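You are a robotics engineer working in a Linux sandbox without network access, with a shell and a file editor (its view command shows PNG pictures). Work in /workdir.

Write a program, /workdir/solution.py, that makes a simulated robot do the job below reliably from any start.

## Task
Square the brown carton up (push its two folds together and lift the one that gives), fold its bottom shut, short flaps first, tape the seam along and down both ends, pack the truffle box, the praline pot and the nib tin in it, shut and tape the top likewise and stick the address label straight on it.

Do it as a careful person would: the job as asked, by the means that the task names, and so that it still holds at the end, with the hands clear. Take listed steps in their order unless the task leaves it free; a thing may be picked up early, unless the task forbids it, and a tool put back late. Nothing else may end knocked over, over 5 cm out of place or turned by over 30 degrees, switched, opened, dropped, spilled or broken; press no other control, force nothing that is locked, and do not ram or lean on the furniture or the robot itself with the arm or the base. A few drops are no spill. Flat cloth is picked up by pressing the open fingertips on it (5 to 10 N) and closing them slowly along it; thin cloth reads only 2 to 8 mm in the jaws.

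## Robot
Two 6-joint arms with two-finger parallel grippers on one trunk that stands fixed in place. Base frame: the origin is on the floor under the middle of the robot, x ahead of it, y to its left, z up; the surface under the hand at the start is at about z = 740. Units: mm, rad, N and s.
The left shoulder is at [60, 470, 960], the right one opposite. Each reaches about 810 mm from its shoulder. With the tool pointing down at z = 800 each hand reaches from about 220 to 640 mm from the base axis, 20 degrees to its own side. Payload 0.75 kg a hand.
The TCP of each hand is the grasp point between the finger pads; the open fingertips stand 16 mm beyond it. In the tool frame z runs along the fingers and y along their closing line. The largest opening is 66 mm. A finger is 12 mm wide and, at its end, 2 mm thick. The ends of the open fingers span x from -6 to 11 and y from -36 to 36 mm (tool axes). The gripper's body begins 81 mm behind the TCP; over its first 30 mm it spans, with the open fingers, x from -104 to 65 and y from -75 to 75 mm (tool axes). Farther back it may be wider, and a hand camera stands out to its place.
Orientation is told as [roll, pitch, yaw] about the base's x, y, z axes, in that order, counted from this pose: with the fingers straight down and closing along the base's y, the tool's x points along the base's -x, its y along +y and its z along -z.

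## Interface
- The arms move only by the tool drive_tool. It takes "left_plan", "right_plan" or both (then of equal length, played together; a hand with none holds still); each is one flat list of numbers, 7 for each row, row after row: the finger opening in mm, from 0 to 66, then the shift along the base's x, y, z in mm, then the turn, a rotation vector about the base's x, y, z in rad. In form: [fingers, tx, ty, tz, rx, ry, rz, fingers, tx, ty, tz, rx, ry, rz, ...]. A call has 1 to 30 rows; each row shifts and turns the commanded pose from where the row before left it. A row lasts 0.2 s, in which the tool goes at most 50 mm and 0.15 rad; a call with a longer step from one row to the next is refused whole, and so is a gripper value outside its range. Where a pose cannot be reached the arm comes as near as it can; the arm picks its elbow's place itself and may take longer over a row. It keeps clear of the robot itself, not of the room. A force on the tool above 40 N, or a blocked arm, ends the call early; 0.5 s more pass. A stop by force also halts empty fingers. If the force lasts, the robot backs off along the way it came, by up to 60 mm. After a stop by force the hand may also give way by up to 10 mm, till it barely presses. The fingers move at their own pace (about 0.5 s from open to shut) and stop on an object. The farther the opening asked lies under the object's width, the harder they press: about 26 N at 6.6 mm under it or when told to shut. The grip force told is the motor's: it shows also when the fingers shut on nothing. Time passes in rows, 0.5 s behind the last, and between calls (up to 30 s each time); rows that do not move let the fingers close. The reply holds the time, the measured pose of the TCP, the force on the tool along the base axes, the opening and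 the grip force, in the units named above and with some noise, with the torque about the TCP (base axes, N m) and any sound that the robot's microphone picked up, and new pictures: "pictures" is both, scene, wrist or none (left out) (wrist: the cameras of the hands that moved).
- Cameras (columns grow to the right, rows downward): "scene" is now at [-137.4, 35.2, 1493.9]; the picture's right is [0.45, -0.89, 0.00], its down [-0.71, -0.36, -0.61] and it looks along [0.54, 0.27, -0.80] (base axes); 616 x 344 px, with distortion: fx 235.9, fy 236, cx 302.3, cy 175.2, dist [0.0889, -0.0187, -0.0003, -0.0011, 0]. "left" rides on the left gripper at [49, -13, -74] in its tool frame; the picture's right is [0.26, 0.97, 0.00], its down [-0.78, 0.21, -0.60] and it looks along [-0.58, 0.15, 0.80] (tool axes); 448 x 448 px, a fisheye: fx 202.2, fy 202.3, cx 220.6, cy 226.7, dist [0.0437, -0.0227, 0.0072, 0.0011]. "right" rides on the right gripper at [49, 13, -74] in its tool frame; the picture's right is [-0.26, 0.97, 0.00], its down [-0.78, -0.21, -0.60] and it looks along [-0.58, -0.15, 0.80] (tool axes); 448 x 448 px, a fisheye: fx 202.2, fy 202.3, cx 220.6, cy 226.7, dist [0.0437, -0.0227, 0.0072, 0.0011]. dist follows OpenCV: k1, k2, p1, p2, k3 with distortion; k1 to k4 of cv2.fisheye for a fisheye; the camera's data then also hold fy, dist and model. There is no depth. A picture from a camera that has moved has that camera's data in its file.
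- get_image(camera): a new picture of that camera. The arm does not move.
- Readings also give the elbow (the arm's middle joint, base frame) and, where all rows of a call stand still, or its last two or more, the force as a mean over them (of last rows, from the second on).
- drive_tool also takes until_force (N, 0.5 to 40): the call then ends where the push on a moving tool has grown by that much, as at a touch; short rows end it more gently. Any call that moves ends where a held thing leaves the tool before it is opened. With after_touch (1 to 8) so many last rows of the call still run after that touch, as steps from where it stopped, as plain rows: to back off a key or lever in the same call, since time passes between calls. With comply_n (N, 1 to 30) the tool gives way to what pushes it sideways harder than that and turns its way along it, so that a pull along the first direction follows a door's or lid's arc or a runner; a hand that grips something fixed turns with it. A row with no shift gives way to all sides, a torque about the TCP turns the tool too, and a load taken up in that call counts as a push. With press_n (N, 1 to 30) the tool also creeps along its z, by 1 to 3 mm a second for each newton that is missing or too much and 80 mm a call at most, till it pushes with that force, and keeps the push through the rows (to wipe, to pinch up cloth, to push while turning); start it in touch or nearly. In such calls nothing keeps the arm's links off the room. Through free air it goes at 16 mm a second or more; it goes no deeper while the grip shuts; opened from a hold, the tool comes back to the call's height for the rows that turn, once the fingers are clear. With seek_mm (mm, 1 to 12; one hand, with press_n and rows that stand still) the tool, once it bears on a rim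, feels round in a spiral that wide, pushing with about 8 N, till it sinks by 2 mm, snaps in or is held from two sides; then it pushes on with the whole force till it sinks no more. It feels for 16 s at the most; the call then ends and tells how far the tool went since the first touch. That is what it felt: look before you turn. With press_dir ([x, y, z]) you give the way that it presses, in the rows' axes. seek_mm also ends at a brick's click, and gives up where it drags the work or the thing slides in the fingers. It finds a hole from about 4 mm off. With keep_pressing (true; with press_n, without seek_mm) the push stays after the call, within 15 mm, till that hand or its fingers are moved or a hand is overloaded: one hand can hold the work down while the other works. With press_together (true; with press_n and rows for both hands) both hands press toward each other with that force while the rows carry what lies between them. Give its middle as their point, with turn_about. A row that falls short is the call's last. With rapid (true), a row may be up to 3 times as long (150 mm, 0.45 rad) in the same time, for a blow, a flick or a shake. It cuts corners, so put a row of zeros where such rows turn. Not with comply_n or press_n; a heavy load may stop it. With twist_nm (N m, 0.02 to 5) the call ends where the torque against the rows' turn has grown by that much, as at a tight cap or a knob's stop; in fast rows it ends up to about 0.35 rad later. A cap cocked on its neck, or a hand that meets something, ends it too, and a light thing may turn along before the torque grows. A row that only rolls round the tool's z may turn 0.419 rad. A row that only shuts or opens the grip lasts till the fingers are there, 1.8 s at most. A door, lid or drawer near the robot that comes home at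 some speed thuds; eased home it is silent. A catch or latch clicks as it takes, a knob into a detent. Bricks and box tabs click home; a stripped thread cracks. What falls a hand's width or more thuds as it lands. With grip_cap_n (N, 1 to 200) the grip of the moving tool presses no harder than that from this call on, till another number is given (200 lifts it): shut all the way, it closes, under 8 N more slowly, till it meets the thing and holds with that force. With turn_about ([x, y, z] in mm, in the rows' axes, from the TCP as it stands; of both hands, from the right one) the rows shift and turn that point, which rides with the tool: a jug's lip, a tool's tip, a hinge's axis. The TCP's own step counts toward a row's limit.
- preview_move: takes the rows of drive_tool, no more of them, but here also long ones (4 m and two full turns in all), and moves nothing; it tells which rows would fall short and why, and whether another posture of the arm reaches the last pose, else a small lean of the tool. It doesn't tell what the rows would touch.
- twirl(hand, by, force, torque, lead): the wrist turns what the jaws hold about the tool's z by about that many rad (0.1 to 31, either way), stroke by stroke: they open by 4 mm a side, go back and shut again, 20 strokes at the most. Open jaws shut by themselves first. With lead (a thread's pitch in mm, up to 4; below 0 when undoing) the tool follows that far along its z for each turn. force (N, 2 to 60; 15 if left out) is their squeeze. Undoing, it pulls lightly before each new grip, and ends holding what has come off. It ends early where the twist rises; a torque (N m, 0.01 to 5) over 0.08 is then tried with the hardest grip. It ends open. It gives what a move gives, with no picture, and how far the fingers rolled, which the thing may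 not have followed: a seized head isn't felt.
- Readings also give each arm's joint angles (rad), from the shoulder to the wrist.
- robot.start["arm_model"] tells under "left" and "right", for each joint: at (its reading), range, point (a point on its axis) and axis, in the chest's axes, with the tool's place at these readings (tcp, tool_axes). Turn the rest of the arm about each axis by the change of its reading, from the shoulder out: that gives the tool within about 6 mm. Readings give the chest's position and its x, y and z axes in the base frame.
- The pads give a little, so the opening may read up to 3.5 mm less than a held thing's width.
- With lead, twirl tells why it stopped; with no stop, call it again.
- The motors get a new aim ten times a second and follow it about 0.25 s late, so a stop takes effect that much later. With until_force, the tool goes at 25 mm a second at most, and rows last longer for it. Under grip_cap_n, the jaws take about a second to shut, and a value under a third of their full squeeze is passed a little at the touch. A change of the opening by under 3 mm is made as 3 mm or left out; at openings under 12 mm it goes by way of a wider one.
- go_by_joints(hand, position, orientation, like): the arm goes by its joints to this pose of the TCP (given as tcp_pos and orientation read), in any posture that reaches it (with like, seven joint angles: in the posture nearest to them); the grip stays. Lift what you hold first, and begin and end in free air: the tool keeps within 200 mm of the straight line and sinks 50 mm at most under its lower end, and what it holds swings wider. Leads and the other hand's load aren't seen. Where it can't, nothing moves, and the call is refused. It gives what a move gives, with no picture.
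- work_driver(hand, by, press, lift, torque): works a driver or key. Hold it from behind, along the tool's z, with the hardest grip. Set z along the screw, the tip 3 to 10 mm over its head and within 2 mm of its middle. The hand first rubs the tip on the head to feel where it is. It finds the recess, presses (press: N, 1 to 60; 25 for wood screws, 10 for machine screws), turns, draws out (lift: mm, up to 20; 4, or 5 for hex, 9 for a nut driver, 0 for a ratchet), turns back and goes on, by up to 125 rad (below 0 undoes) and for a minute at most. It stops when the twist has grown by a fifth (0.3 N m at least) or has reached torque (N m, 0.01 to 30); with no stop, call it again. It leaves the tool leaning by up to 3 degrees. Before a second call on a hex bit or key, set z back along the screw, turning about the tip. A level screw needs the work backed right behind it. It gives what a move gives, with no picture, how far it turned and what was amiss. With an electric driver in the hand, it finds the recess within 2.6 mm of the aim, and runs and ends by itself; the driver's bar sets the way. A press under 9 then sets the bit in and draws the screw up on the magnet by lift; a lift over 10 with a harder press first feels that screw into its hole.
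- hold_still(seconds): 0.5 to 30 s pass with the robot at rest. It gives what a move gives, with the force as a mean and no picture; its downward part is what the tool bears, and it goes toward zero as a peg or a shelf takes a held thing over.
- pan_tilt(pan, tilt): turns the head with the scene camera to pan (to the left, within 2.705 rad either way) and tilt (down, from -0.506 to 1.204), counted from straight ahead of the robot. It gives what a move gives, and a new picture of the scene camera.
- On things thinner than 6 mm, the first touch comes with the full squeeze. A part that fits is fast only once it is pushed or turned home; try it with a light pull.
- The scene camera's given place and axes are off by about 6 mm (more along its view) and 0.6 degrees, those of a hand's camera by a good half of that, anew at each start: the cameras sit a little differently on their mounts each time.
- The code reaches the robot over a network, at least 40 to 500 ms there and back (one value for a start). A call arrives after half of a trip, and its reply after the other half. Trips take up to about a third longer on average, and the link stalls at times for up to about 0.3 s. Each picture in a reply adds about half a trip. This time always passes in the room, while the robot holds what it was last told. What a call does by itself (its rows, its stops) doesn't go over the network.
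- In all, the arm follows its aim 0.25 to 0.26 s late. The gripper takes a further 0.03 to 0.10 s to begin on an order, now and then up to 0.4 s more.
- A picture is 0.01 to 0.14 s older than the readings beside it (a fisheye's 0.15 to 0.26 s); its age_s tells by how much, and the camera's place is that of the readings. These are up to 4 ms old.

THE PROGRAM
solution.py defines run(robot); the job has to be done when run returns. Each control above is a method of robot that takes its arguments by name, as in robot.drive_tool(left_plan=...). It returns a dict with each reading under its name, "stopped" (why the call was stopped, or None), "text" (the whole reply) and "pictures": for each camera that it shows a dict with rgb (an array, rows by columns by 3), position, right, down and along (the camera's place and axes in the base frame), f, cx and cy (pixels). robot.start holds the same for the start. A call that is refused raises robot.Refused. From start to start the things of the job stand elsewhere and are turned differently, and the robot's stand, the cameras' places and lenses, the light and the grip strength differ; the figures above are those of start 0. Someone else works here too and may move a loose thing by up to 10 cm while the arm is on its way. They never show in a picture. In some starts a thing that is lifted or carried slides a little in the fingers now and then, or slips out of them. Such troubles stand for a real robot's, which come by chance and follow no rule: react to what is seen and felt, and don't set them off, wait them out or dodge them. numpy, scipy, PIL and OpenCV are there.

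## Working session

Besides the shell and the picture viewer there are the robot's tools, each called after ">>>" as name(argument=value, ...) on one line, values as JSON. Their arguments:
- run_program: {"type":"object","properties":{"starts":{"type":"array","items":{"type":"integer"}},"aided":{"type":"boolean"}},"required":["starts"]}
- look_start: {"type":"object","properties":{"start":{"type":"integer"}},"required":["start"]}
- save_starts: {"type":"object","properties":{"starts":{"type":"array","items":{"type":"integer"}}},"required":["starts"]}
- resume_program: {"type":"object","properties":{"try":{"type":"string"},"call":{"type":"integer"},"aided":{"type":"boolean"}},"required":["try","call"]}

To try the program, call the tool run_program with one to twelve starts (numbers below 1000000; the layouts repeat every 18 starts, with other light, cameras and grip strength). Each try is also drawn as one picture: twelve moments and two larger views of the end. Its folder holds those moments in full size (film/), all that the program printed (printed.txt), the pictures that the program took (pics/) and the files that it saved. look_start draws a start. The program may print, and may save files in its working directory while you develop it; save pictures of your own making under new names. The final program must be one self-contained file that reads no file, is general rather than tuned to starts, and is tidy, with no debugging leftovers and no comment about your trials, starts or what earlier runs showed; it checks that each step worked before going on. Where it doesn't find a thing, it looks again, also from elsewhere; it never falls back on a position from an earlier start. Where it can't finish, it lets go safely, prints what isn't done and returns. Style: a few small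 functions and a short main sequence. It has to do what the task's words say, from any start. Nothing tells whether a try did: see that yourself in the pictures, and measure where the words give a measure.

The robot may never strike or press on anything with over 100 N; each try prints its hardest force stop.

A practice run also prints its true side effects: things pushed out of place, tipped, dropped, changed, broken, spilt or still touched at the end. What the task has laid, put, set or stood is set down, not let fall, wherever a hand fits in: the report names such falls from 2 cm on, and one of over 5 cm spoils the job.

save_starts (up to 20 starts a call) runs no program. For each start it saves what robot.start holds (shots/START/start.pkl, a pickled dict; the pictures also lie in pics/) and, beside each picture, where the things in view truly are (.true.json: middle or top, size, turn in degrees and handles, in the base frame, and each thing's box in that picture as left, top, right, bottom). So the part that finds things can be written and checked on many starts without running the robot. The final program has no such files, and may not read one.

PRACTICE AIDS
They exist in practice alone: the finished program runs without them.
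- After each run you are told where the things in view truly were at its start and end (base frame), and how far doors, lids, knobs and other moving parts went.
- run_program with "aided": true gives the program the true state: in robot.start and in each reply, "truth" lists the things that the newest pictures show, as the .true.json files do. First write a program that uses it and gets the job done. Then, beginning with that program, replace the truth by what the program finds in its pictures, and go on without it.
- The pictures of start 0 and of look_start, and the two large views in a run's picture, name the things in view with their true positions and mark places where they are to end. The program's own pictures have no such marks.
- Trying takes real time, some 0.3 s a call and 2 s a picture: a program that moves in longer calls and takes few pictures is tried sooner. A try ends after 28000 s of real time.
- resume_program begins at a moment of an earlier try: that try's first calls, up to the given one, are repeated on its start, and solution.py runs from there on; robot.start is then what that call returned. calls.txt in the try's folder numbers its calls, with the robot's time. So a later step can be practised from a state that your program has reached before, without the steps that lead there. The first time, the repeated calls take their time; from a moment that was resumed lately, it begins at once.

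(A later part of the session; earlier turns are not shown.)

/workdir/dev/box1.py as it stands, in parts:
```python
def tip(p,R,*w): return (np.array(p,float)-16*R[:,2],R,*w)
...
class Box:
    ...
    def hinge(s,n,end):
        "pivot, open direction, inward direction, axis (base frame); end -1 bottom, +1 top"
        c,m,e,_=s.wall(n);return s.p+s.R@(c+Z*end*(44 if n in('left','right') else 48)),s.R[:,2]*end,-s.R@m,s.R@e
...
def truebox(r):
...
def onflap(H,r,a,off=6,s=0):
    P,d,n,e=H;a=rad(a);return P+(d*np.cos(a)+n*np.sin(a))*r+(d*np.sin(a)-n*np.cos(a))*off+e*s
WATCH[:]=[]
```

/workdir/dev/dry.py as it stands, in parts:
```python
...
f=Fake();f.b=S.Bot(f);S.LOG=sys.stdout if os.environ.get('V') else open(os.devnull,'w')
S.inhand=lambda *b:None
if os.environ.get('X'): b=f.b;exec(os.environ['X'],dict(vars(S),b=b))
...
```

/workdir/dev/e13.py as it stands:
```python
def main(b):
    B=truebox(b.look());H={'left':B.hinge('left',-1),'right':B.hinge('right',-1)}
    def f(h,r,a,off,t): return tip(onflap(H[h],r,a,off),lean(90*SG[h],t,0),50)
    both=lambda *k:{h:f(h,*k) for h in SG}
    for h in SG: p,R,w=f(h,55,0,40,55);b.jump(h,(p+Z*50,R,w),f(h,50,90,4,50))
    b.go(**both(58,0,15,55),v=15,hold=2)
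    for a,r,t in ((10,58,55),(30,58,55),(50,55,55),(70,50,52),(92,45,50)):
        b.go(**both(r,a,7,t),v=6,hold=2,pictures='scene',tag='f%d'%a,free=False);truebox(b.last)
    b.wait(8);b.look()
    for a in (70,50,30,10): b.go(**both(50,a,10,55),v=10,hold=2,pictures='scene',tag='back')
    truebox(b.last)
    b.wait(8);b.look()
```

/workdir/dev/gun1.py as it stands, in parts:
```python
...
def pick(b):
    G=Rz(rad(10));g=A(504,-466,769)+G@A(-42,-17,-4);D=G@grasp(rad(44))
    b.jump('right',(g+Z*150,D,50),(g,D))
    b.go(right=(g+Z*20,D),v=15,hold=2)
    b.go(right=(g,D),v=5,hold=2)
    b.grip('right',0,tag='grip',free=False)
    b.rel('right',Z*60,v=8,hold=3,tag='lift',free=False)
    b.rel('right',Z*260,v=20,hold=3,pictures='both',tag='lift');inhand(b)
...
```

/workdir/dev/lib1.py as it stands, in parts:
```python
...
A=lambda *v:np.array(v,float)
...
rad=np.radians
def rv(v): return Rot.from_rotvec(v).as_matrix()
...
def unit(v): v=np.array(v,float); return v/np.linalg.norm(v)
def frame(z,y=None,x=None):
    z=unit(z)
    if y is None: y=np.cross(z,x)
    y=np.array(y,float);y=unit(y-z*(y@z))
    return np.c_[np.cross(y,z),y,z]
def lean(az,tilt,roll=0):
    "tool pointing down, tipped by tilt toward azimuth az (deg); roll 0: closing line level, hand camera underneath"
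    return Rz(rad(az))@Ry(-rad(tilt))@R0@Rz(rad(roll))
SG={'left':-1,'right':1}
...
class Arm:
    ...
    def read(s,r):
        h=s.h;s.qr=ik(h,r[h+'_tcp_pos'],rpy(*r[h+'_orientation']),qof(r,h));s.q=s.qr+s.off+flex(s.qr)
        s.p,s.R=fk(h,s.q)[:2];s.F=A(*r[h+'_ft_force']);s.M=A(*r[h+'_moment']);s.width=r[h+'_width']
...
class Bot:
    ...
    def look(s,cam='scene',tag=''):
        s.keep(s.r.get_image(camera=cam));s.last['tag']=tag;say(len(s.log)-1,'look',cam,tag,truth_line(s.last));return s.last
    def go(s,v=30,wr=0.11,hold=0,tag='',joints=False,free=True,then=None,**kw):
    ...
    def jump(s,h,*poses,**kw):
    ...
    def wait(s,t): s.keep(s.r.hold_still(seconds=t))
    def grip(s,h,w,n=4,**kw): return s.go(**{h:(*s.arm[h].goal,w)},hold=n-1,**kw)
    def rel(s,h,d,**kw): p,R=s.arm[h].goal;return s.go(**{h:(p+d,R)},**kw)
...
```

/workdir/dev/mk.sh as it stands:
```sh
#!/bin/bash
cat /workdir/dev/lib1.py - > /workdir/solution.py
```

```bash
cd /workdir; cat > dev/stand1.py <<'E'
def heading(v): return np.degrees(np.arctan2(v[1],v[0]))
def level(az): return A(np.cos(rad(az)),np.sin(rad(az)),0)
def stand(b,B,roof='back',end=-1,to=(422,-155),psi=132,sy=-1):
    P,d,n,e=B.hinge(roof,end);d=unit(d*A(1,1,0));e=np.cross(Z,-d)
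    D=frame(-d,y=sy*Z);pitch=lambda a:rv(e*rad(a))@D
    f=level(psi-90);D2=frame(-Z,y=sy*f);g=P+d*5;to=A(*to,740+(76+96 if end<0 else 98)+5)+f*77
    way=[(P+d*100+Z*110,pitch(30),60),(P+d*104+Z*24,pitch(14)),(P+d*50+Z*14,pitch(5)),(g,D),(g+Z*80,pitch(15)),(g+Z*130-d*30,pitch(50)),(to+Z*40,D2),(to,D2)]
    b.jump('right',*way,tag='over')
    b.go(right=way[1],v=20,hold=2)
    b.go(right=way[2:4],v=10,hold=2,pictures='both',tag='in')
    b.grip('right',0,free=False,tag='pinch')
    b.go(right=way[4:7],v=15,wr=.08,hold=2,pictures='scene',free=False,tag='up');truebox(b.last)
    b.go(right=(to+Z*15,D2),v=10,hold=2)
    b.go(right=(to,D2),v=4,hold=2,pictures='scene',free=False,tag='down');truebox(b.last)
    b.grip('right',30,free=False)
    b.rel('right',Z*85-f*10,v=15,pictures='scene',tag='off');return truebox(b.last)
E
cat > dev/fold1.py <<'E'
def ends(B):
    return ('left','right') if B.R[1,0]>0 else ('right','left')
def sides(B):
    "far, near"
    return ('back','front') if B.R[0,1]>0 else ('front','back')
def shorts(b,B,end):
    H=dict(zip(SG,(B.hinge(n,end) for n in ends(B))))
    def f(h,r,a,off,t): return tip(onflap(H[h],r,a,off),lean(heading(H[h][2])-{'left':10,'right':30}[h],t,0),0)
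    both=lambda *k:{h:f(h,*k) for h in SG}
    for h in SG: p,R,w=f(h,55,0,40,55);b.jump(h,(p+Z*50,R,w),f(h,50,90,4,50))
    b.go(**both(58,0,18,55),v=15,hold=2)
    for a,r,t in ((10,58,55),(30,58,55),(50,55,55),(70,50,52),(95,45,50),(100,45,50)):
        b.go(**both(r,a,7,t),v=6,hold=1,tag='s%d'%a)
    b.wait(2);b.look()
    b.go(**{h:[f(h,50,a,10,55) for a in(70,50,30)] for h in SG},v=10)
    b.go(left=(A(300,200,1050),lean(-70,40)),right=(b.R.p+Z*60,b.R.R),pictures='scene');return truebox(b.last)
def crease(b,B,n,end,w=26,t=4):
    P,d,m,e=B.hinge(n,end);R=frame(-Z,y=m*np.sign(m[1]))
    at=lambda w,z,gap:tip(P+m*(w/2-2-gap)+Z*z,R,w)
    b.jump('right',at(58,85,10),at(48,-25,10))
    b.go(right=at(58,50,10),v=15,hold=2)
    b.go(right=at(58,0,10),v=6,hold=1)
    b.go(right=at(58,-27,10),v=5,hold=2,tag='down')
    b.go(right=at(50,-27,2),v=5,hold=2)
    for k in range(2): b.go(right=at(w,-27,0),v=4,hold=3,pictures='scene' if k else 'none',free=False,tag='w%d'%w)
    b.wait(t)
    b.go(right=at(54,-27,6),v=5,hold=2,free=False)
    b.go(right=at(54,85,6),v=12,hold=1,pictures='scene',tag='off');return truebox(b.last)
def longs(b,B,end,s=35):
    H=dict(zip(SG,(B.hinge(n,end) for n in sides(B))));t=B.R[:,0]*np.sign(B.R[1,0])
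    def f(h,r,a,off): return tip(onflap(H[h],r,a,off)+t*s,lean(heading(H[h][2])+{'left':50,'right':40}[h],50,0),0)
    both=lambda *k:{h:f(h,*k) for h in SG}
    b.rel('right',Z*20+np.cross(Z,t)*100)
    for h in SG: b.jump(h,f(h,100,0,25),f(h,55,90,5))
    b.go(**both(62,0,20),v=15,hold=2)
    for a,r in ((5,62),(20,62),(35,62),(50,62),(65,60),(78,58),(90,55)):
        b.go(**both(r,a,7),v=6,hold=1,tag='l%d'%a,pictures='scene')
    b.wait(6);truebox(b.look())
    b.go(**{h:[f(h,58,a,10) for a in(70,50,35)] for h in SG},v=10)
    b.go(**{h:(b.arm[h].p+Z*40-Y*90*SG[h],b.arm[h].R) for h in SG},pictures='scene',tag='off');return truebox(b.last)
E
cat > dev/e22.py <<'E'
def main(b):
    B=stand(b,truebox(b.look()))
    if DRY: B=Box(A(422,-155,864),np.c_[level(132),level(42),-Z],np.pi/2);globals()['truebox']=lambda r:B
    B=shorts(b,B,-1)
    for n in ends(B): B=crease(b,B,n,-1)
    B=longs(b,B,-1);pick(b)
E
sed -i 's/^S.inhand=lambda \*b:None/S.inhand=lambda *b:None;S.DRY=True/' dev/dry.py; sed -i 's/^WATCH\[:\]=\[\]/WATCH[:]=[];DRY=False/' dev/box1.py
cat dev/box1.py dev/stand1.py dev/fold1.py dev/gun1.py dev/e22.py | dev/mk.sh; cat runs/024_start0/log.txt | cut -c1-150 | tail -32; sed -n 20,40p runs/024_start0/calls.txt
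```

```text
28 in t83  R [ 350 -192  894] e[-1.1  1.4 -1.4] 0.7d F[-1 -3  4] w60.1 | bbf=0 bw=88 lbf=-0 lw=92 btf=0 rbf=-0 rw=92 fbf=0 ltf=0 rtf=-0
29 pinch t84  R [ 351 -191  895] e[-0.7  1.9 -0.4] 0.2d F[-1 -1  3] w2.6 | bbf=0 bw=88 lbf=-0 btf=0 lw=92 rbf=-0 rw=92 fbf=0 ltf=0 rtf=-0
    box [ 404. -198.  819.] a [0.05 1.   0.  ] c [ 1.   -0.05 -0.  ] th 92 n11 e2.2
30 up t86  R [ 351 -192  979] e[-0.3  1.5  3.1] 0.7d F[ 0  1 -5] w2.6 | bbf=0 bw=90 lbf=-0 btf=0 lw=90 rbf=-0 rw=90 fbf=0 ltf=0 rtf=-0
    box [ 382. -196.  889.] a [0.06 1.   0.01] c [ 0.96 -0.05 -0.27] th 90 n11 e1.7
31 up t89  R [ 381 -193 1049] e[ 0.1 -0.1  3.7] 0.3d F[-3 -4 -2] w2.6 | bbf=0 bw=90 lbf=-0 btf=0 lw=90 rbf=-0 rw=90 fbf=0 ltf=0 rtf=-0
    box [ 356. -195.  957.] a [ 0.06  1.   -0.01] c [ 0.64 -0.04 -0.76] th 90 n11 e1.7
32 up t92  R [ 475 -170  981] e[-1.7 -0.5  4.1] 0.6d F[-9 -5 -4] w2.6 | bbf=0 bw=90 lbf=-0 btf=0 lw=90 rbf=-0 rw=90 fbf=0 ltf=0 rtf=-0
    box [ 398. -171.  926.] a [ 0.01  1.   -0.02] c [ 0.01 -0.02 -1.  ] th 90 n11 e2.2
33  t94  R [ 477 -169  935] e[-0.   0.8  3.4] 0.4d F[0 0 2] w2.6 | bbf=0 bw=90 lbf=-0 btf=0 lw=90 rbf=-0 rw=90 fbf=0 ltf=0 rtf=-0
    box [ 400. -171.  880.] a [ 0.    1.   -0.02] c [ 0.01 -0.02 -1.  ] th 90 n11 e1.7
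34 down t96  R [ 478 -171  920] e[ 1.3 -0.9  2.9] 0.1d F[-1  0  5] w2.6 | bbf=0 bw=90 lbf=-0 btf=0 lw=90 rbf=-0 rw=90 fbf=0 ltf=0 rtf=-0
    box [ 400. -173.  865.] a [-0.    1.   -0.01] c [-0.   -0.01 -1.  ] th 90 n11 e1.8
35  t97  R [ 478 -171  917] e[ 1.2 -1.2  0.3] 0.3d F[0 1 2] w29.6 | 
36 off t99  R [ 478 -172 1028] e[ 0.9 -1.9  0.7] 0.5d F[-9 -6 -3] w29.6 | bbf=0 lbf=0 rbf=-0 bw=90 fbf=0 lw=90 rw=90 btf=0 ltf=0 rtf=-0
    box [ 400. -174.  864.] a [-0.01  1.    0.  ] c [-0.  0. -1.] th 90 n11 e1.1
37  t103  R [ 401 -322 1037] e[0.2 0.5 3. ] 0.5d F[7 1 2] w0.0 | 
38  t105  R [ 402 -318  983] e[ 1.1 -0.2 -1.5] 0.1d F[0 0 3] w0.0 | 
39 f15 t107  R [ 401 -285  984] e[ 0.1 -0.7 -0.4] 0.5d F[-5 -3  0] w0.0 | rbf=0 rw=89 fbf=0 bbf=0 bw=91 rtf=-0 lbf=0 ftf=0 btf=0 lw=89
    box [ 401. -159.  864.] a [-0.  1. -0.] c [-0. -0. -1.] th 89 n11 e0.9
40 f30 t109  R [ 401 -269  980] e[-0.2 -0.6 -0.3] 0.5d F[-5 -2  0] w0.0 | rbf=0 rw=89 fbf=0 bbf=0 bw=91 rtf=-0 lbf=0 ftf=0 btf=0 lw=89
    box [ 401. -143.  864.] a [-0.01  1.    0.  ] c [ 0.  0. -1.] th 89 n11 e1.5
41 f50 t110  R [ 402 -251  968] e[ 0.4 -0.2 -0.3] 0.5d F[-5 -3  1] w0.0 | rbf=1 rw=89 bbf=0 fbf=0 bw=91 rtf=-0 lbf=0 btf=0 ftf=0 lw=89
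    box [ 401. -125.  864.] a [-0.01  1.    0.  ] c [ 0.  0. -1.] th 89 n11 e1.3
42 f70 t112  R [ 401 -236  948] e[-0.2 -0.2  0.2] 0.5d F[0 0 3] w0.0 | rbf=2 rw=88 bbf=0 fbf=0 bw=92 rtf=-0 btf=0 ftf=0 lbf=0 lw=88
    box [ 401. -111.  864.] a [-0.01  1.   -0.  ] c [-0. -0. -1.] th 88 n11 e1.0
43 f90 t114  R [ 401 -231  926] e[ 0.1  0.  -0.2] 0.3d F[ 0 -1  3] w0.0 | rbf=2 rw=88 rtf=-0 bbf=0 fbf=0 bw=92 btf=0 ftf=0 lbf=0 lw=88
    box [ 402. -105.  864.] a [-0.01  1.    0.  ] c [ 0.  0. -1.] th 88 n11 e1.7
   >> taken
45 look scene  rbf=2 rw=88 rtf=-0 fbf=0 bbf=0 bw=92 ftf=0 btf=0 lbf=0 lw=88
46 back t123  R [ 400 -291  987] e[-1.5  0.6  1.7] 0.3d F[ 6  2 -2] w0.0 | rbf=2 rw=88 fbf=0 bbf=0 rtf=-0 bw=92 lbf=0 ftf=0 btf=0 lw=88
    box [ 402. -105.  864.] a [-0.01  1.    0.  ] c [ 0.  0. -1.] th 88 n11 e1.7
20 48.3 s drive_tool
21 51.4 s drive_tool
22 55.6 s drive_tool
23 64.2 s hold_still
24 69.5 s drive_tool
25 70.8 s drive_tool
26 70.9 s get_image
27 77.6 s drive_tool
28 79.5 s drive_tool
29 82.7 s drive_tool
30 84.1 s drive_tool
31 86.4 s drive_tool
32 89.0 s drive_tool
33 91.8 s drive_tool
34 93.8 s drive_tool
35 95.6 s drive_tool
36 97.2 s drive_tool
37 99.3 s drive_tool
38 103.2 s drive_tool
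39 104.9 s drive_tool
40 107.1 s drive_tool
```

```bash
cd /workdir; Q=1 python3 dev/dry.py 024 24 | cut -c 1-120 | awk 'NR%2==0 || /REACH|joints|rror/' | tail -50
```

```text
      q [ 0.6  -0.23  2.04  0.17  1.01 -0.51] [ 1.58  0.3   2.33 -1.4   1.39  1.05]
      q [ 0.6  -0.23  2.04  0.17  1.01 -0.51] [ 1.26  0.56  2.27 -1.82  1.49  1.27]
      q [ 0.6  -0.23  2.04  0.17  1.01 -0.51] [ 0.72  0.8   0.75  0.    1.59 -1.59]
      q [ 0.6  -0.23  2.04  0.17  1.01 -0.51] [ 0.72  0.8   0.8   0.    1.54 -1.59]
      q [ 1.14  0.2   1.73 -0.39  0.28  0.45] [ 0.72  0.8   0.52  0.    1.82 -1.59]
      q [ 1.12  0.32  1.72 -0.57  0.17  0.62] [ 0.09  0.54  1.37  0.96  1.47 -1.91]
      q [ 1.1   0.45  1.53 -0.34  0.22  0.38] [ 0.16  0.47  1.5   0.98  1.38 -1.92]
      q [ 1.09  0.56  1.41 -0.22  0.27  0.26] [ 0.22  0.46  1.59  0.97  1.28 -1.95]
      q [ 1.08  0.61  1.4  -0.21  0.27  0.25] [ 0.23  0.49  1.61  0.95  1.23 -1.98]
      q [ 0.65 -0.35  2.12  0.49  0.82 -0.81] [ 0.15  0.42  1.39  0.96  1.48 -1.8 ]
      q [ 0.65 -0.35  2.12  0.49  0.82 -0.81] [0.91 0.47 1.19 0.   1.48 0.18]
      q [ 0.65 -0.35  2.12  0.49  0.82 -0.81] [0.91 0.53 1.36 0.   1.26 0.18]
      q [ 0.65 -0.35  2.12  0.49  0.82 -0.81] [0.92 0.53 1.35 0.   1.26 0.19]
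      q [ 0.65 -0.35  2.12  0.49  0.82 -0.81] [0.91 0.52 1.36 0.   1.26 0.18]
      q [ 0.65 -0.35  2.12  0.49  0.82 -0.81] [ 0.52  0.48  1.06  0.    1.6  -0.21]
      q [ 0.65 -0.35  2.12  0.49  0.82 -0.81] [ 0.52  0.51  1.29  0.    1.34 -0.21]
      q [ 0.65 -0.35  2.12  0.49  0.82 -0.81] [ 0.53  0.53  1.34  0.    1.26 -0.2 ]
      q [ 0.65 -0.35  2.12  0.49  0.82 -0.81] [ 0.51  0.54  1.33  0.    1.27 -0.22]
      q [ 0.65 -0.35  2.12  0.49  0.82 -0.81] [ 0.53  0.48  1.06  0.    1.6  -0.21]
      q [ 0.73  0.75  0.78  0.69  1.04 -0.99] [ 0.47  0.12  1.53  0.    1.5  -0.26]
      q [ 0.74  0.75  0.9   0.74  0.94 -1.08] [ 0.43 -0.16  2.27  1.08  0.82 -1.7 ]
      q [ 0.8   0.74  0.93  0.72  0.89 -1.03] [ 0.47 -0.06  2.16  1.08  0.79 -1.67]
      q [ 0.85  0.75  0.96  0.72  0.82 -1.02] [ 0.49  0.05  2.08  1.12  0.76 -1.7 ]
      q [ 0.88  0.77  1.01  0.75  0.76 -1.06] [ 0.5   0.14  2.07  1.19  0.72 -1.8 ]
      q [ 0.82  0.74  0.95  0.72  0.86 -1.03] [ 0.47 -0.01  2.13  1.1   0.78 -1.69]
      q [ 0.69  0.47  1.29  0.82  0.9  -1.21] [-0.16 -0.03  2.34  1.21  0.25  1.7 ]
      q [ 0.69  0.47  1.29  0.82  0.9  -1.21] [-0.16  0.41  2.4   2.6   0.46  0.25]
      q [ 0.69  0.47  1.29  0.82  0.9  -1.21] [-0.16  0.48  2.39  2.66  0.52  0.18]
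      q [ 0.69  0.47  1.29  0.82  0.9  -1.21] [-0.16 -0.28  1.97  0.35  0.74  2.63]
```

>>> resume_program(try="024_start0", call=25, aided=true)

```text
start 0: the program ran to its end; ended at 169 s after 44 calls; force stops 1, the hardest at 40 N; side effects: none; picture: runs/035_start0/film.png
truly, at the start (base frame, mm): truffle box middle [578.0, 88.0, 757.0], turned 3.0 degrees; brown carton inside top [438.0, -55.0, 818.0], turned -90.0 degrees; praline pot middle [405.0, 134.0, 773.0], turned 6.0 degrees; nib tin middle [380.0, 346.0, 776.0], turned 5.0 degrees; address label middle [615.0, 200.0, 815.0], turned -90.0 degrees; brown carton left bottom flap middle [398.0, -20.0, 748.0], turned to 0.0 degrees (shut 90.0, open 0.0); brown carton front bottom flap middle [394.0, -55.0, 742.0], turned to 0.0 degrees (shut 90.0, open 0.0); brown carton back bottom flap middle [394.0, -205.0, 751.0], turned to 0.0 degrees (shut 90.0, open 0.0); brown carton left wall middle [480.0, -20.0, 748.0], turned to 2.0 degrees (shut 90.0, open 0.0); brown carton back wall middle [480.0, -205.0, 751.0], turned to 178.0 degrees (shut 90.0, open 0.0); brown carton left top flap middle [562.0, -20.0, 748.0], turned to 0.0 degrees (shut 90.0, open 0.0); brown carton front top flap middle [566.0, -55.0, 742.0], turned to 0.0 degrees (shut 90.0, open 0.0)
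truly, at the end (base frame, mm): brown carton middle [355.0, -232.0, 864.0], turned -59.0 degrees; truffle box middle [578.0, 88.0, 757.0], turned 3.0 degrees; brown carton inside top [421.0, -192.0, 906.0], turned -59.0 degrees; praline pot middle [405.0, 134.0, 773.0], turned 6.0 degrees; nib tin middle [380.0, 346.0, 776.0], turned 5.0 degrees; address label middle [615.0, 200.0, 815.0], turned -90.0 degrees; brown carton right bottom flap middle [485.0, -303.0, 946.0], turned to 2.7 degrees (shut 90.0, open 0.0); brown carton front bottom flap middle [355.0, -232.0, 950.0], turned to -1.4 degrees (shut 90.0, open 0.0); brown carton right wall middle [486.0, -305.0, 864.0], turned to 76.0 degrees (shut 90.0, open 0.0); brown carton back bottom flap middle [503.0, -185.0, 950.0], turned to -1.4 degrees (shut 90.0, open 0.0); brown carton left bottom flap middle [373.0, -119.0, 946.0], turned to 9.3 degrees (shut 90.0, open 0.0); brown carton back wall middle [502.0, -186.0, 864.0], turned to 104.0 degrees (shut 90.0, open 0.0); brown carton right top flap middle [486.0, -305.0, 782.0], turned to -0.0 degrees (shut 90.0, open 0.0); brown carton front top flap middle [356.0, -231.0, 778.0], turned to 1.5 degrees (shut 90.0, open 0.0); brown carton left wall middle [371.0, -113.0, 864.0], turned to 76.0 degrees (shut 90.0, open 0.0); brown carton back top flap middle [503.0, -185.0, 778.0], turned to -1.2 degrees (shut 90.0, open 0.0)
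truly, parts that move: brown carton left bottom flap turns from 90 (shut) to 0 (open) degrees: 0 at the start, 0 to 25.5 on the way, 9.3 at the end; brown carton front bottom flap turns from 90 (shut) to 0 (open) degrees: 0 at the start, -6.4 to 0.2 on the way, -1.4 at the end; brown carton back bottom flap turns from 90 (shut) to 0 (open) degrees: 0 at the start, -3.6 to 1.5 on the way, -1.4 at the end; brown carton left wall turns from 90 (shut) to 0 (open) degrees: 2 at the start, 2 to 135 on the way, 76 at the end; brown carton back wall turns from 90 (shut) to 0 (open) degrees: 178 at the start, 45 to 178 on the way, 104 at the end; brown carton left top flap turns from 90 (shut) to 0 (open) degrees: 0 at the start, 0 to 0 on the way, 0 at the end; brown carton front top flap turns from 90 (shut) to 0 (open) degrees: 0 at the start, -0.7 to 3.7 on the way, 1.5 at the end; brown carton back top flap turns from 90 (shut) to 0 (open) degrees: 0 at the start, -1.8 to 1.4 on the way, -1.2 at the end
```

```bash
cd /workdir; cat $(ls -d runs/* | tail -1)/log.txt | sed -E 's/ (btf|ftf|ltf|rtf|rw|bw)=-?[0-9]+//g' | cut -c1-190; S=260 N=6 W=75 C=[420,-150,900] python3 dev/show.py - scene
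```

```text
   >> taken
1 look scene  lw=92
    box [ 404. -199.  819.] a [ 0.05  1.   -0.  ] c [ 1.   -0.05 -0.  ] th 92 n10 e2.0
2 over t78  R [ 256 -190 1012] e[-0.7 -1.8  6.2] 0.4d F[ 1  6 -1] w60.1 | 
3  t80  R [ 253 -189  914] e[ 0.9 -0.7 -5.6] 1.1d F[0 0 3] w60.1 | 
4 in t83  R [ 351 -192  894] e[-0.7  1.3 -1.6] 0.7d F[-1 -2  4] w60.1 | lw=92
5 pinch t84  R [ 351 -191  895] e[-0.2  1.7 -0.4] 0.3d F[-2 -1  1] w2.6 | 
6 up t90  R [ 479 -103  958] e[-0.5  0.9  1.4] 0.6d F[-10  -9  -4] w2.6 | lw=89
    box [ 423. -152.  904.] a [-0.66  0.75 -0.02] c [ 0.01 -0.01 -1.  ] th 89 n11 e1.5
7  t92  R [ 479 -103  931] e[-0.2  0.3 -1.5] 0.5d F[13 11  0] w2.6 | 
8 down t94  R [ 479 -104  920] e[ 0.2 -0.1  2.6] 0.5d F[12  9  1] w2.6 | lw=88
    box [ 424. -153.  865.] a [-0.67  0.74 -0.01] c [ 0.01 -0.01 -1.  ] th 88 n11 e1.6
9  t96  R [ 480 -104  920] e[ 0.5 -0.9  3. ] 0.4d F[ 1  0 -3] w29.6 | 
10 off t97  R [ 472 -111 1005] e[ 0.6 -1.   2.9] 0.6d F[-10  -8  -4] w29.6 | lw=89
    box [ 424. -154.  864.] a [-0.67  0.75  0.  ] c [-0.  0. -1.] th 89 n11 e0.9
11  t100  L [ 316  -29 1020] e[-1.2 -0.6 -1.9] 0.7d F[-2  6 -1] w0.0 | 
12  t104  R [ 530 -282 1022] e[ 2.8 -0.9 -0.1] 0.4d F[11  0 -1] w0.0 | 
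13  t106  L [334 -46 976] e[ 2.1 -1.1  0.5] 0.5d F[-2  5  1] w0.0 R [ 514 -263  980] e[0.6 1.  4.9] 1.1d F[4 1 2] w0.0 | 
14 s10 t107  L [343 -61 973] e[-1.9  0.2 -2.1] 0.4d F[-4  7  0] w0.0 R [ 498 -248  974] e[-0.9  0.2 -1.9] 0.2d F[10  1 -2] w0.0 | 
15 s30 t109  L [358 -76 970] e[-0.   0.2 -0.7] 0.4d F[-4  7  0] w0.0 R [ 486 -234  971] e[-0.6 -0.9  0. ] 0.3d F[ 7  0 -2] w0.0 | 
16 s50 t110  L [367 -87 957] e[-0.2  0.6 -0.4] 0.4d F[-5  7  0] w0.0 R [ 478 -223  958] e[ 0.5 -1.4  0.2] 0.3d F[ 9  0 -2] w0.0 | 
17 s70 t112  L [372 -94 942] e[-0.1 -0.5  0.8] 0.3d F[-5  8  0] w0.0 R [ 478 -217  950] e[ 5.3 -1.6  8.6] 2.1d F[ 5 -1  7] w0.0 | 
18 s95 t113  L [375 -94 921] e[ 1.6  0.4 -0.2] 0.4d F[-4  9  0] w0.0 R [ 474 -205  942] e[ 2.6  9.8 20.9] 4.5d F[ 2 -1 29] w0.0 | 
   >> stopped in row 2 (right hand): the force on the tool passed its limit at 40 N (the readings are from after the stop); the commanded pose is now the measured one
19 s100 t114  L [374 -94 919] e[ 0.8 -0.2  1.6] 0.2d F[-2  2 -1] w0.0 R [ 475 -206  943] e[ 2.9  9.1 26. ] 4.4d F[-1 -1  4] w0.0 | 
   >> taken
21 look scene  bbf=-4 lw=72 rbf=17
22  t119  L [359 -75 983] e[ 5.2 -3.3 17.2] 2.0d F[  4 -10   0] w0.0 R [ 491 -234  973] e[0.3 3.7 7.6] 1.2d F[-7  0  0] w0.0 | 
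23  t121  L [ 297  198 1061] e[-3.2 -2.3 10.9] 2.0d F[ 5 -4  2] w0.0 R [ 492 -236 1033] e[ 0.7 -2.1  0.4] 0.4d F[ 2  1 -4] w0.0 | lw=72 rbf=5
    box [ 435. -206.  864.] a [-0.55  0.83  0.  ] c [ 0.  0. -1.] th 72 n11 e1.3
24  t127  R [ 378 -128 1012] e[0.3 1.2 2.5] 0.6d F[ 2  1 -1] w57.7 | 
25  t128  R [ 379 -129  974] e[ 0.9 -0.1 -0.4] 0.5d F[-3 -2  0] w57.7 | 
26  t131  R [ 377 -129  924] e[-0.8 -0.1 -0.2] 0.3d F[0 0 3] w57.7 | 
27 down t133  R [ 380 -123  912] e[ 2.4  5.9 14.8] 1.9d F[ 2  3 21] w57.7 | 
28  t134  R [ 382 -132  913] e[ 3.6  0.7 15.6] 2.4d F[ 4  3 22] w49.7 | 
29 w26 t136  R [ 376 -114  910] e[-0.3  9.2 13.2] 2.7d F[-6 -3 34] w26.0 | lbf=9 lw=71 rbf=5
30 w26 t137  R [ 376 -114  910] e[-0.3  9.5 13.2] 2.7d F[-6 -4 35] w26.0 | lbf=9 lw=71 rbf=5
32  t143  R [ 373 -118  906] e[-5.3 12.9  8.8] 2.3d F[ 3  8 28] w55.1 | 
33 off t146  R [ 374 -137  985] e[ -4.   -6.3 -24. ] 2.8d F[ 1  1 -4] w54.1 | lbf=8 lw=72 rbf=5
    box [ 431. -210.  864.] a [-0.54  0.84  0.  ] c [ 0.  0. -1.] th 72 n11 e0.7
34  t148  R [ 488 -289 1003] e[ 1.  -0.3 -5.5] 1.1d F[10  3  1] w58.0 | 
35  t150  R [ 487 -287  973] e[-0.1  1.3 -0.6] 0.6d F[0 0 2] w58.0 | 
36  t152  R [ 486 -288  924] e[-0.4 -0.1 -0.5] 0.3d F[1 0 2] w58.0 | 
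37 down t154  R [ 491 -288  910] e[ 4.3  0.8 13.3] 1.7d F[ 4  1 19] w58.0 | 
38  t156  R [ 493 -288  910] e[ 7.  -3.7 13.3] 2.2d F[ 2  0 30] w50.4 | 
39 w26 t157  R [ 494 -297  910] e[ 5.5 -2.4 13.1] 2.5d F[ 9  0 30] w28.3 | lbf=9 lw=76 rbf=-5
40 w26 t159  R [ 494 -297  910] e[ 5.4 -2.5 13.1] 2.5d F[ 8  1 31] w28.3 | lbf=9 lw=76 rbf=-5
42  t165  R [ 489 -284  910] e[ 2.9  2.3 13.3] 2.6d F[-8 -5 29] w54.6 | 
43 off t168  R [ 476 -286  987] e[-10.7   0.2 -21.6] 2.4d F[ 2  1 -3] w54.1 | lbf=9 lw=76 rbf=3
    box [ 429. -209.  864.] a [-0.52  0.86  0.  ] c [ 0.  0. -1.] th 76 n11 e0.4
44  t169  R [ 401 -336 1028] e[ 0.2  2.  -0.6] 0.6d F[7 3 2] w54.1 | 
Traceback (most recent call last):
  File "solution.py", line 159, in run
    try: main(b)
         ~~~~^^^
  File "solution.py", line 279, in main
    B=longs(b,B,-1);pick(b)
  File "solution.py", line 239, in longs
    for h in SG: b.jump(h,f(h,100,0,25),f(h,55,90,5))
                 ~~~~~~^^^^^^^^^^^^^^^^^^^^^^^^^^^^^^
  File "solution.py", line 153, in jump
    return s.go(**{h:poses[0]},joints=True,then={h:list(poses)},**kw)
           ~~~~^^^^^^^^^^^^^^^^^^^^^^^^^^^^^^^^^^^^^^^^^^^^^^^^^^^^^^
  File "solution.py", line 129, in go
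    if bad: raise RuntimeError('limits %s %s'%(tag,bad))
            ^^^^^^^^^^^^^^^^^^^^^^^^^^^^^^^^^^^^^^^^^^^^
RuntimeError: limits  {'left': array([ 0.76,  1.08,  0.21,  0.71,  1.33, -0.95])}
```

View /tmp/m.png

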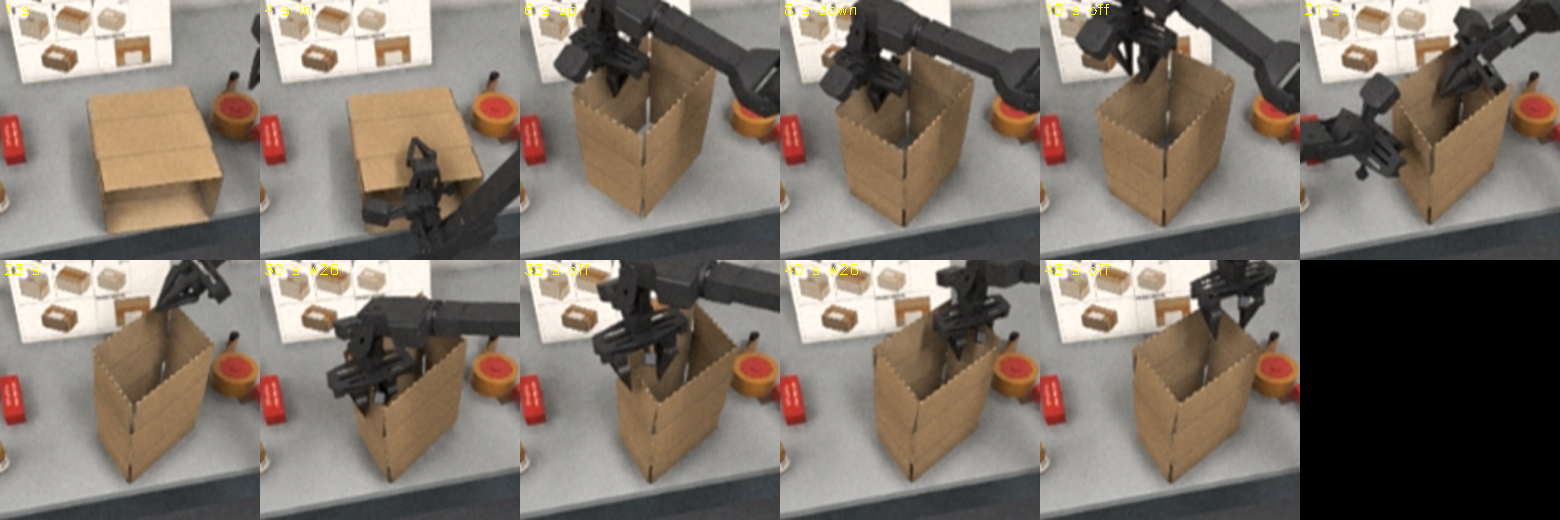

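```bash
cd /workdir
python3 - <<'E'
s=open('/workdir/dev/fold1.py').read()
s=s.replace("lean(heading(H[h][2])-{'left':10,'right':30}[h],t,0),0)","lean(heading(H[h][2]),t,0),60)").replace("p,R,w=f(h,55,0,40,55);b.jump(h,(p+Z*50,R,w)","p,R,w=f(h,55,0,22,55);b.jump(h,(p+Z*45,R,w)").replace("both(58,0,18,55)","both(58,0,15,55)")
s=s.replace("b.go(**both(r,a,7,t),v=6,hold=1,tag='s%d'%a)","b.go(**both(r,a,7,t),v=6,hold=1,tag='s%d'%a,pictures='scene')")
open('/workdir/dev/fold1.py','w').write(s)
E
sed -i 's/to=(422,-155),psi=132/to=(411,-152),psi=128/' dev/stand1.py; sed -i 's/A(422,-155,864),np.c_\[level(132),level(42)/A(412,-152,864),np.c_[level(128),level(38)/' dev/e22.py
cat dev/box1.py dev/stand1.py dev/fold1.py dev/gun1.py dev/e22.py | dev/mk.sh;  Q=1 python3 dev/dry.py 024 24 | cut -c 1-120 | sed -n '8,22p;/REACH/p;/rror/p;$p'
```

```text
      q [ 0.6  -0.23  2.04  0.17  1.01 -0.51] [ 0.73  0.77  0.86  0.    1.51 -1.51]
      q [ 0.6  -0.23  2.04  0.17  1.01 -0.51] [ 0.73  0.74  0.62  0.    1.78 -1.51]
      q [ 1.17  0.24  1.69 -0.68  0.34  0.81] [ 0.73  0.74  0.62  0.    1.78 -1.51]
      q [ 1.17  0.24  1.69 -0.68  0.34  0.81] [ 0.13  0.75  0.84  0.88  1.98 -1.91]
      q [ 1.16  0.31  1.73 -0.95  0.26  1.08] [ 0.14  0.75  0.98  0.84  1.88 -2.02]
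      q [ 1.15  0.37  1.65 -0.84  0.27  0.97] [ 0.17  0.71  1.05  0.85  1.84 -2.02]
      q [ 1.14  0.43  1.56 -0.76  0.28  0.88] [ 0.21  0.68  1.12  0.85  1.79 -2.03]
      q [ 1.14  0.49  1.5  -0.76  0.27  0.88] [ 0.23  0.67  1.19  0.86  1.74 -2.06]
      q [ 1.13  0.54  1.44 -0.6   0.31  0.71] [ 0.26  0.66  1.24  0.81  1.67 -2.08]
      q [ 1.13  0.58  1.43 -0.56  0.32  0.68] [ 0.27  0.67  1.27  0.79  1.62 -2.1 ]
      q [ 1.13  0.59  1.43 -0.58  0.31  0.7 ] [ 0.27  0.68  1.27  0.79  1.61 -2.11]
      q [ 1.15  0.42  1.6  -0.84  0.26  0.96] [ 0.2   0.7   1.11  0.85  1.79 -2.05]
      q [ 0.65 -0.35  2.12  0.49  0.82 -0.81] [ 0.2   0.66  0.98  0.89  1.91 -1.91]
      q [ 0.65 -0.35  2.12  0.49  0.82 -0.81] [0.93 0.48 1.06 0.   1.6  0.27]
      q [ 0.65 -0.35  2.12  0.49  0.82 -0.81] [0.93 0.48 1.17 0.   1.49 0.27]
ok
```

>>> resume_program(try="024_start0", call=25, aided=true)

```text
start 0: the program ran to its end; ended at 173 s after 44 calls; force stops 4, the hardest at 47 N; side effects: none; picture: runs/036_start0/film.png
truly, at the start (base frame, mm): truffle box middle [578.0, 88.0, 757.0], turned 3.0 degrees; brown carton inside top [438.0, -55.0, 818.0], turned -90.0 degrees; praline pot middle [405.0, 134.0, 773.0], turned 6.0 degrees; nib tin middle [380.0, 346.0, 776.0], turned 5.0 degrees; address label middle [615.0, 200.0, 815.0], turned -90.0 degrees; brown carton left bottom flap middle [398.0, -20.0, 748.0], turned to 0.0 degrees (shut 90.0, open 0.0); brown carton front bottom flap middle [394.0, -55.0, 742.0], turned to 0.0 degrees (shut 90.0, open 0.0); brown carton back bottom flap middle [394.0, -205.0, 751.0], turned to 0.0 degrees (shut 90.0, open 0.0); brown carton left wall middle [480.0, -20.0, 748.0], turned to 2.0 degrees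 (shut 90.0, open 0.0); brown carton back wall middle [480.0, -205.0, 751.0], turned to 178.0 degrees (shut 90.0, open 0.0); brown carton left top flap middle [562.0, -20.0, 748.0], turned to 0.0 degrees (shut 90.0, open 0.0); brown carton front top flap middle [566.0, -55.0, 742.0], turned to 0.0 degrees (shut 90.0, open 0.0)
truly, at the end (base frame, mm): brown carton middle [379.0, -252.0, 864.0], turned -73.0 degrees; truffle box middle [578.0, 88.0, 757.0], turned 3.0 degrees; brown carton inside top [453.0, -229.0, 906.0], turned -73.0 degrees; praline pot middle [405.0, 134.0, 773.0], turned 6.0 degrees; nib tin middle [380.0, 346.0, 776.0], turned 5.0 degrees; address label middle [615.0, 200.0, 815.0], turned -90.0 degrees; brown carton front bottom flap middle [378.0, -252.0, 950.0], turned to -1.4 degrees (shut 90.0, open 0.0); brown carton right bottom flap middle [484.0, -331.0, 945.0], turned to 16.5 degrees (shut 90.0, open 0.0); brown carton left bottom flap middle [423.0, -133.0, 946.0], turned to 9.8 degrees (shut 90.0, open 0.0); brown carton back bottom flap middle [529.0, -216.0, 950.0], turned to -1.1 degrees (shut 90.0, open 0.0); brown carton right wall middle [486.0, -341.0, 864.0], turned to 86.4 degrees (shut 90.0, open 0.0); brown carton back wall middle [529.0, -216.0, 864.0], turned to 93.6 degrees (shut 90.0, open 0.0); brown carton left wall middle [422.0, -127.0, 864.0], turned to 86.4 degrees (shut 90.0, open 0.0); brown carton front top flap middle [380.0, -251.0, 778.0], turned to 1.2 degrees (shut 90.0, open 0.0); brown carton right top flap middle [486.0, -341.0, 782.0], turned to -0.0 degrees (shut 90.0, open 0.0); brown carton left top flap middle [422.0, -127.0, 782.0], turned to 0.0 degrees (shut 90.0, open 0.0)
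truly, parts that move: brown carton left bottom flap turns from 90 (shut) to 0 (open) degrees: 0 at the start, 0 to 27 on the way, 9.8 at the end; brown carton front bottom flap turns from 90 (shut) to 0 (open) degrees: 0 at the start, -2.4 to 0.2 on the way, -1.4 at the end; brown carton back bottom flap turns from 90 (shut) to 0 (open) degrees: 0 at the start, -5.7 to 0.4 on the way, -1.1 at the end; brown carton left wall turns from 90 (shut) to 0 (open) degrees: 2 at the start, 2 to 110 on the way, 86.4 at the end; brown carton back wall turns from 90 (shut) to 0 (open) degrees: 178 at the start, 70 to 178 on the way, 93.6 at the end; brown carton left top flap turns from 90 (shut) to 0 (open) degrees: 0 at the start, 0 to 0 on the way, 0 at the end; brown carton front top flap turns from 90 (shut) to 0 (open) degrees: 0 at the start, -1.7 to 3.4 on the way, 1.2 at the end; brown carton right wall turns from 90 (shut) to 0 (open) degrees: 92.1 at the start, 86 to 110 on the way, 86.4 at the end
```

```bash
cd /workdir; cat > dev/lg.sh <<'E'
#!/bin/bash
cat $(ls -d /workdir/runs/* | tail -1)/log.txt | grep -v '>> taken' | sed -E "s/ (${X:-btf|ftf|ltf|rtf|rw|bw})=-?[0-9]+//g; s/ +/ /g" | cut -c1-190
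E
chmod +x dev/lg.sh; dev/lg.sh | tail -n +9; S=230 N=7 W=75 C=[420,-150,900] python3 dev/show.py - scene
```

```text
7 t92 R [ 471 -105 928] e[-0.4 0.1 -4.3] 0.5d F[12 10 0] w2.6 | 
8 down t94 R [ 474 -107 919] e[ 2.4 -2.3 1.8] 0.5d F[ 1 -1 -3] w2.6 | lw=89
 box [ 415. -152. 864.] a [-0.61 0.79 0. ] c [-0. -0. -1.] th 89 n11 e1.0
9 t96 R [ 473 -106 919] e[ 1.6 -1.4 2. ] 0.6d F[ 1 0 -1] w29.6 | 
10 off t97 R [ 464 -113 1008] e[ 0.7 -2.2 5.7] 0.7d F[-10 -8 -4] w29.6 | lw=89
 box [ 415. -152. 864.] a [-0.61 0.79 0. ] c [-0. -0. -1.] th 89 n11 e1.0
11 t102 L [ 324 -37 1015] e[-2.2 -1.6 -1.8] 0.7d F[-2 6 -1] w60.1 | 
12 t104 R [ 506 -270 1018] e[ 2.2 -0.2 1. ] 0.5d F[10 2 0] w59.5 | 
13 t106 L [330 -43 977] e[ 0.3 -1.8 2. ] 0.5d F[ 0 -2 3] w60.1 R [ 502 -259 1001] e[ 1.9 4.9 25.8] 6.4d F[ 6 -1 24] w60.1 | 
14 s10 t108 L [341 -54 972] e[ 0.3 2.1 -3.7] 0.1d F[-4 8 1] w60.1 R [ 489 -243 1001] e[ 0.2 6.2 25.3] 6.1d F[ 8 1 30] w60.1 | lw=86
 >> stopped in row 3 (right hand): the force on the tool passed its limit at 45 N (the readings are from after the stop); the commanded pose is now the measured one
15 s30 t109 L [345 -57 971] e[-8. 14.2 -0.4] 0.8d F[ 2 -5 0] w60.1 R [ 488 -242 998] e[10.1 -8.7 26.8] 6.1d F[-2 0 -1] w59.5 | lw=86
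16 s50 t111 L [360 -85 972] e[-1.6 -1.4 14.2] 1.5d F[-4 7 1] w60.1 R [ 483 -234 993] e[ 14.2 -13. 35.5] 7.5d F[ 6 -6 24] w59.8 | lw=95
 >> stopped in row 4 (right hand): the force on the tool passed its limit at 42 N (the readings are from after the stop); the commanded pose is now the measured one
17 s70 t112 L [362 -89 943] e[-3.2 0.7 1.7] 1.0d F[ 4 -8 0] w60.1 R [ 473 -219 980] e[ 9. -3.7 38.4] 4.6d F[0 0 2] w59.0 | bbf=-6 lbf=4 lw=104 rbf=11
 >> stopped in row 11 (right hand): the force on the tool passed its limit at 47 N (the readings are from after the stop); the commanded pose is now the measured one
18 s95 t115 L [366 -93 945] e[-0.8 -2.1 24.1] 2.6d F[-1 0 -1] w60.1 R [ 477 -216 979] e[13. -1.3 57.7] 6.0d F[-1 -1 2] w59.3 | bbf=-5 lbf=4 lw=108 rbf=13
 >> stopped in row 10 (right hand): the force on the tool passed its limit at 43 N (the readings are from after the stop); the commanded pose is now the measured one
19 s100 t118 L [367 -95 942] e[ 0.6 -4.2 25. ] 2.4d F[ 0 0 -1] w60.1 R [ 478 -215 979] e[13.9 -0.8 61.3] 6.5d F[-1 -1 3] w59.3 | bbf=-4 lbf=4 lw=110 rbf=13
21 look scene bbf=-4 lbf=4 lw=110 rbf=12
22 t122 L [353 -71 984] e[ 3.9 -4.8 18.7] 1.9d F[ 3 -9 -2] w60.1 R [ 482 -234 982] e[ 0.7 4.5 16.1] 2.8d F[-8 0 7] w59.3 | 
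23 t125 L [ 297 200 1060] e[-3.5 -0.1 9.6] 1.9d F[ 5 -4 2] w60.1 R [ 481 -237 1035] e[-0.8 -2.6 -6.3] 0.3d F[ 1 0 -3] w59.5 | lw=93
 box [ 443. -172. 864.] a [-0.32 0.95 0. ] c [ 0. 0. -1.] th 93 n11 e0.7
24 t130 R [ 415 -80 1009] e[1.1 1.2 0.1] 0.3d F[-8 -8 -2] w59.5 | 
25 t132 R [415 -82 973] e[ 0.7 -0.7 -0.7] 0.3d F[10 11 2] w59.5 | 
26 t135 R [414 -83 924] e[-0.6 -1. 0.5] 0.3d F[2 2 3] w59.5 | 
27 down t137 R [415 -77 912] e[ 0.9 4.2 15.2] 1.5d F[ 2 3 19] w59.5 | 
28 t138 R [417 -83 912] e[ 1.8 2. 15.2] 2.1d F[ 4 4 18] w49.7 | 
29 w26 t140 R [413 -71 911] e[ 0.9 5.3 14.5] 2.3d F[-7 -6 28] w25.7 | lbf=7 lw=92
30 w26 t141 R [413 -70 911] e[ 0.8 5.5 14.5] 2.2d F[-6 -4 29] w26.0 | lbf=7 lw=92
32 t147 R [410 -75 906] e[-4.9 8.7 9. ] 1.8d F[ 3 6 20] w54.9 | 
33 off t150 R [413 -89 986] e[ -1.6 -5.8 -23. ] 2.4d F[-7 -8 -2] w53.8 | lbf=8 lw=88
 box [ 443. -180. 864.] a [-0.31 0.95 -0. ] c [ 0. 0. -1.] th 88 n11 e0.8
34 t152 R [ 475 -271 1004] e[ 2.3 -1. -5.1] 0.6d F[ 6 2 -1] w58.0 | 
35 t154 R [ 472 -270 974] e[-0.5 -0.2 0. ] 0.5d F[0 1 3] w57.7 | 
36 t156 R [ 471 -269 923] e[-1.8 0.4 -0.6] 0.1d F[1 1 2] w57.7 | 
37 down t158 R [ 477 -268 911] e[ 4.2 1.5 13.6] 1.7d F[ 2 1 21] w57.7 | 
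38 t160 R [ 478 -268 911] e[ 6.7 -1.7 13.5] 2.2d F[ 2 0 31] w49.9 | 
39 w26 t161 R [ 473 -272 900] e[-1.4 3.7 3.2] 1.3d F[ 5 3 20] w25.7 | lbf=10 lw=87 rbf=35
40 w26 t163 R [ 473 -272 900] e[-1.5 3.7 3.2] 1.3d F[ 5 3 20] w25.7 | lbf=10 lw=87 rbf=36
42 t169 R [ 470 -261 898] e[-1.9 7.1 1.2] 1.2d F[-5 0 21] w53.8 | 
43 off t171 R [ 461 -268 987] e[-10.8 -0.2 -22.1] 2.4d F[ 1 1 -4] w53.8 | lbf=10 lw=86 rbf=16
 box [ 454. -234. 864.] a [-0.29 0.96 0. ] c [-0. 0. -1.] th 86 n11 e1.1
44 t173 R [ 377 -297 1028] e[ 0.7 0. -1.2] 0.8d F[5 2 2] w53.8 | 
Traceback (most recent call last):
 File "solution.py", line 159, in run
 try: main(b)
 ~~~~^^^
 File "solution.py", line 279, in main
 B=longs(b,B,-1);pick(b)
 File "solution.py", line 239, in longs
 for h in SG: b.jump(h,f(h,100,0,25),f(h,55,90,5))
 ~~~~~~^^^^^^^^^^^^^^^^^^^^^^^^^^^^^^
 File "solution.py", line 153, in jump
 return s.go(**{h:poses[0]},joints=True,then={h:list(poses)},**kw)
 ~~~~^^^^^^^^^^^^^^^^^^^^^^^^^^^^^^^^^^^^^^^^^^^^^^^^^^^^^^
 File "solution.py", line 129, in go
 if bad: raise RuntimeError('limits %s %s'%(tag,bad))
 ^^^^^^^^^^^^^^^^^^^^^^^^^^^^^^^^^^^^^^^^^^^^
RuntimeError: limits {'left': array([ 0.73, 1.12, 0.21, 0.81, 1.49, -1.17])}
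```

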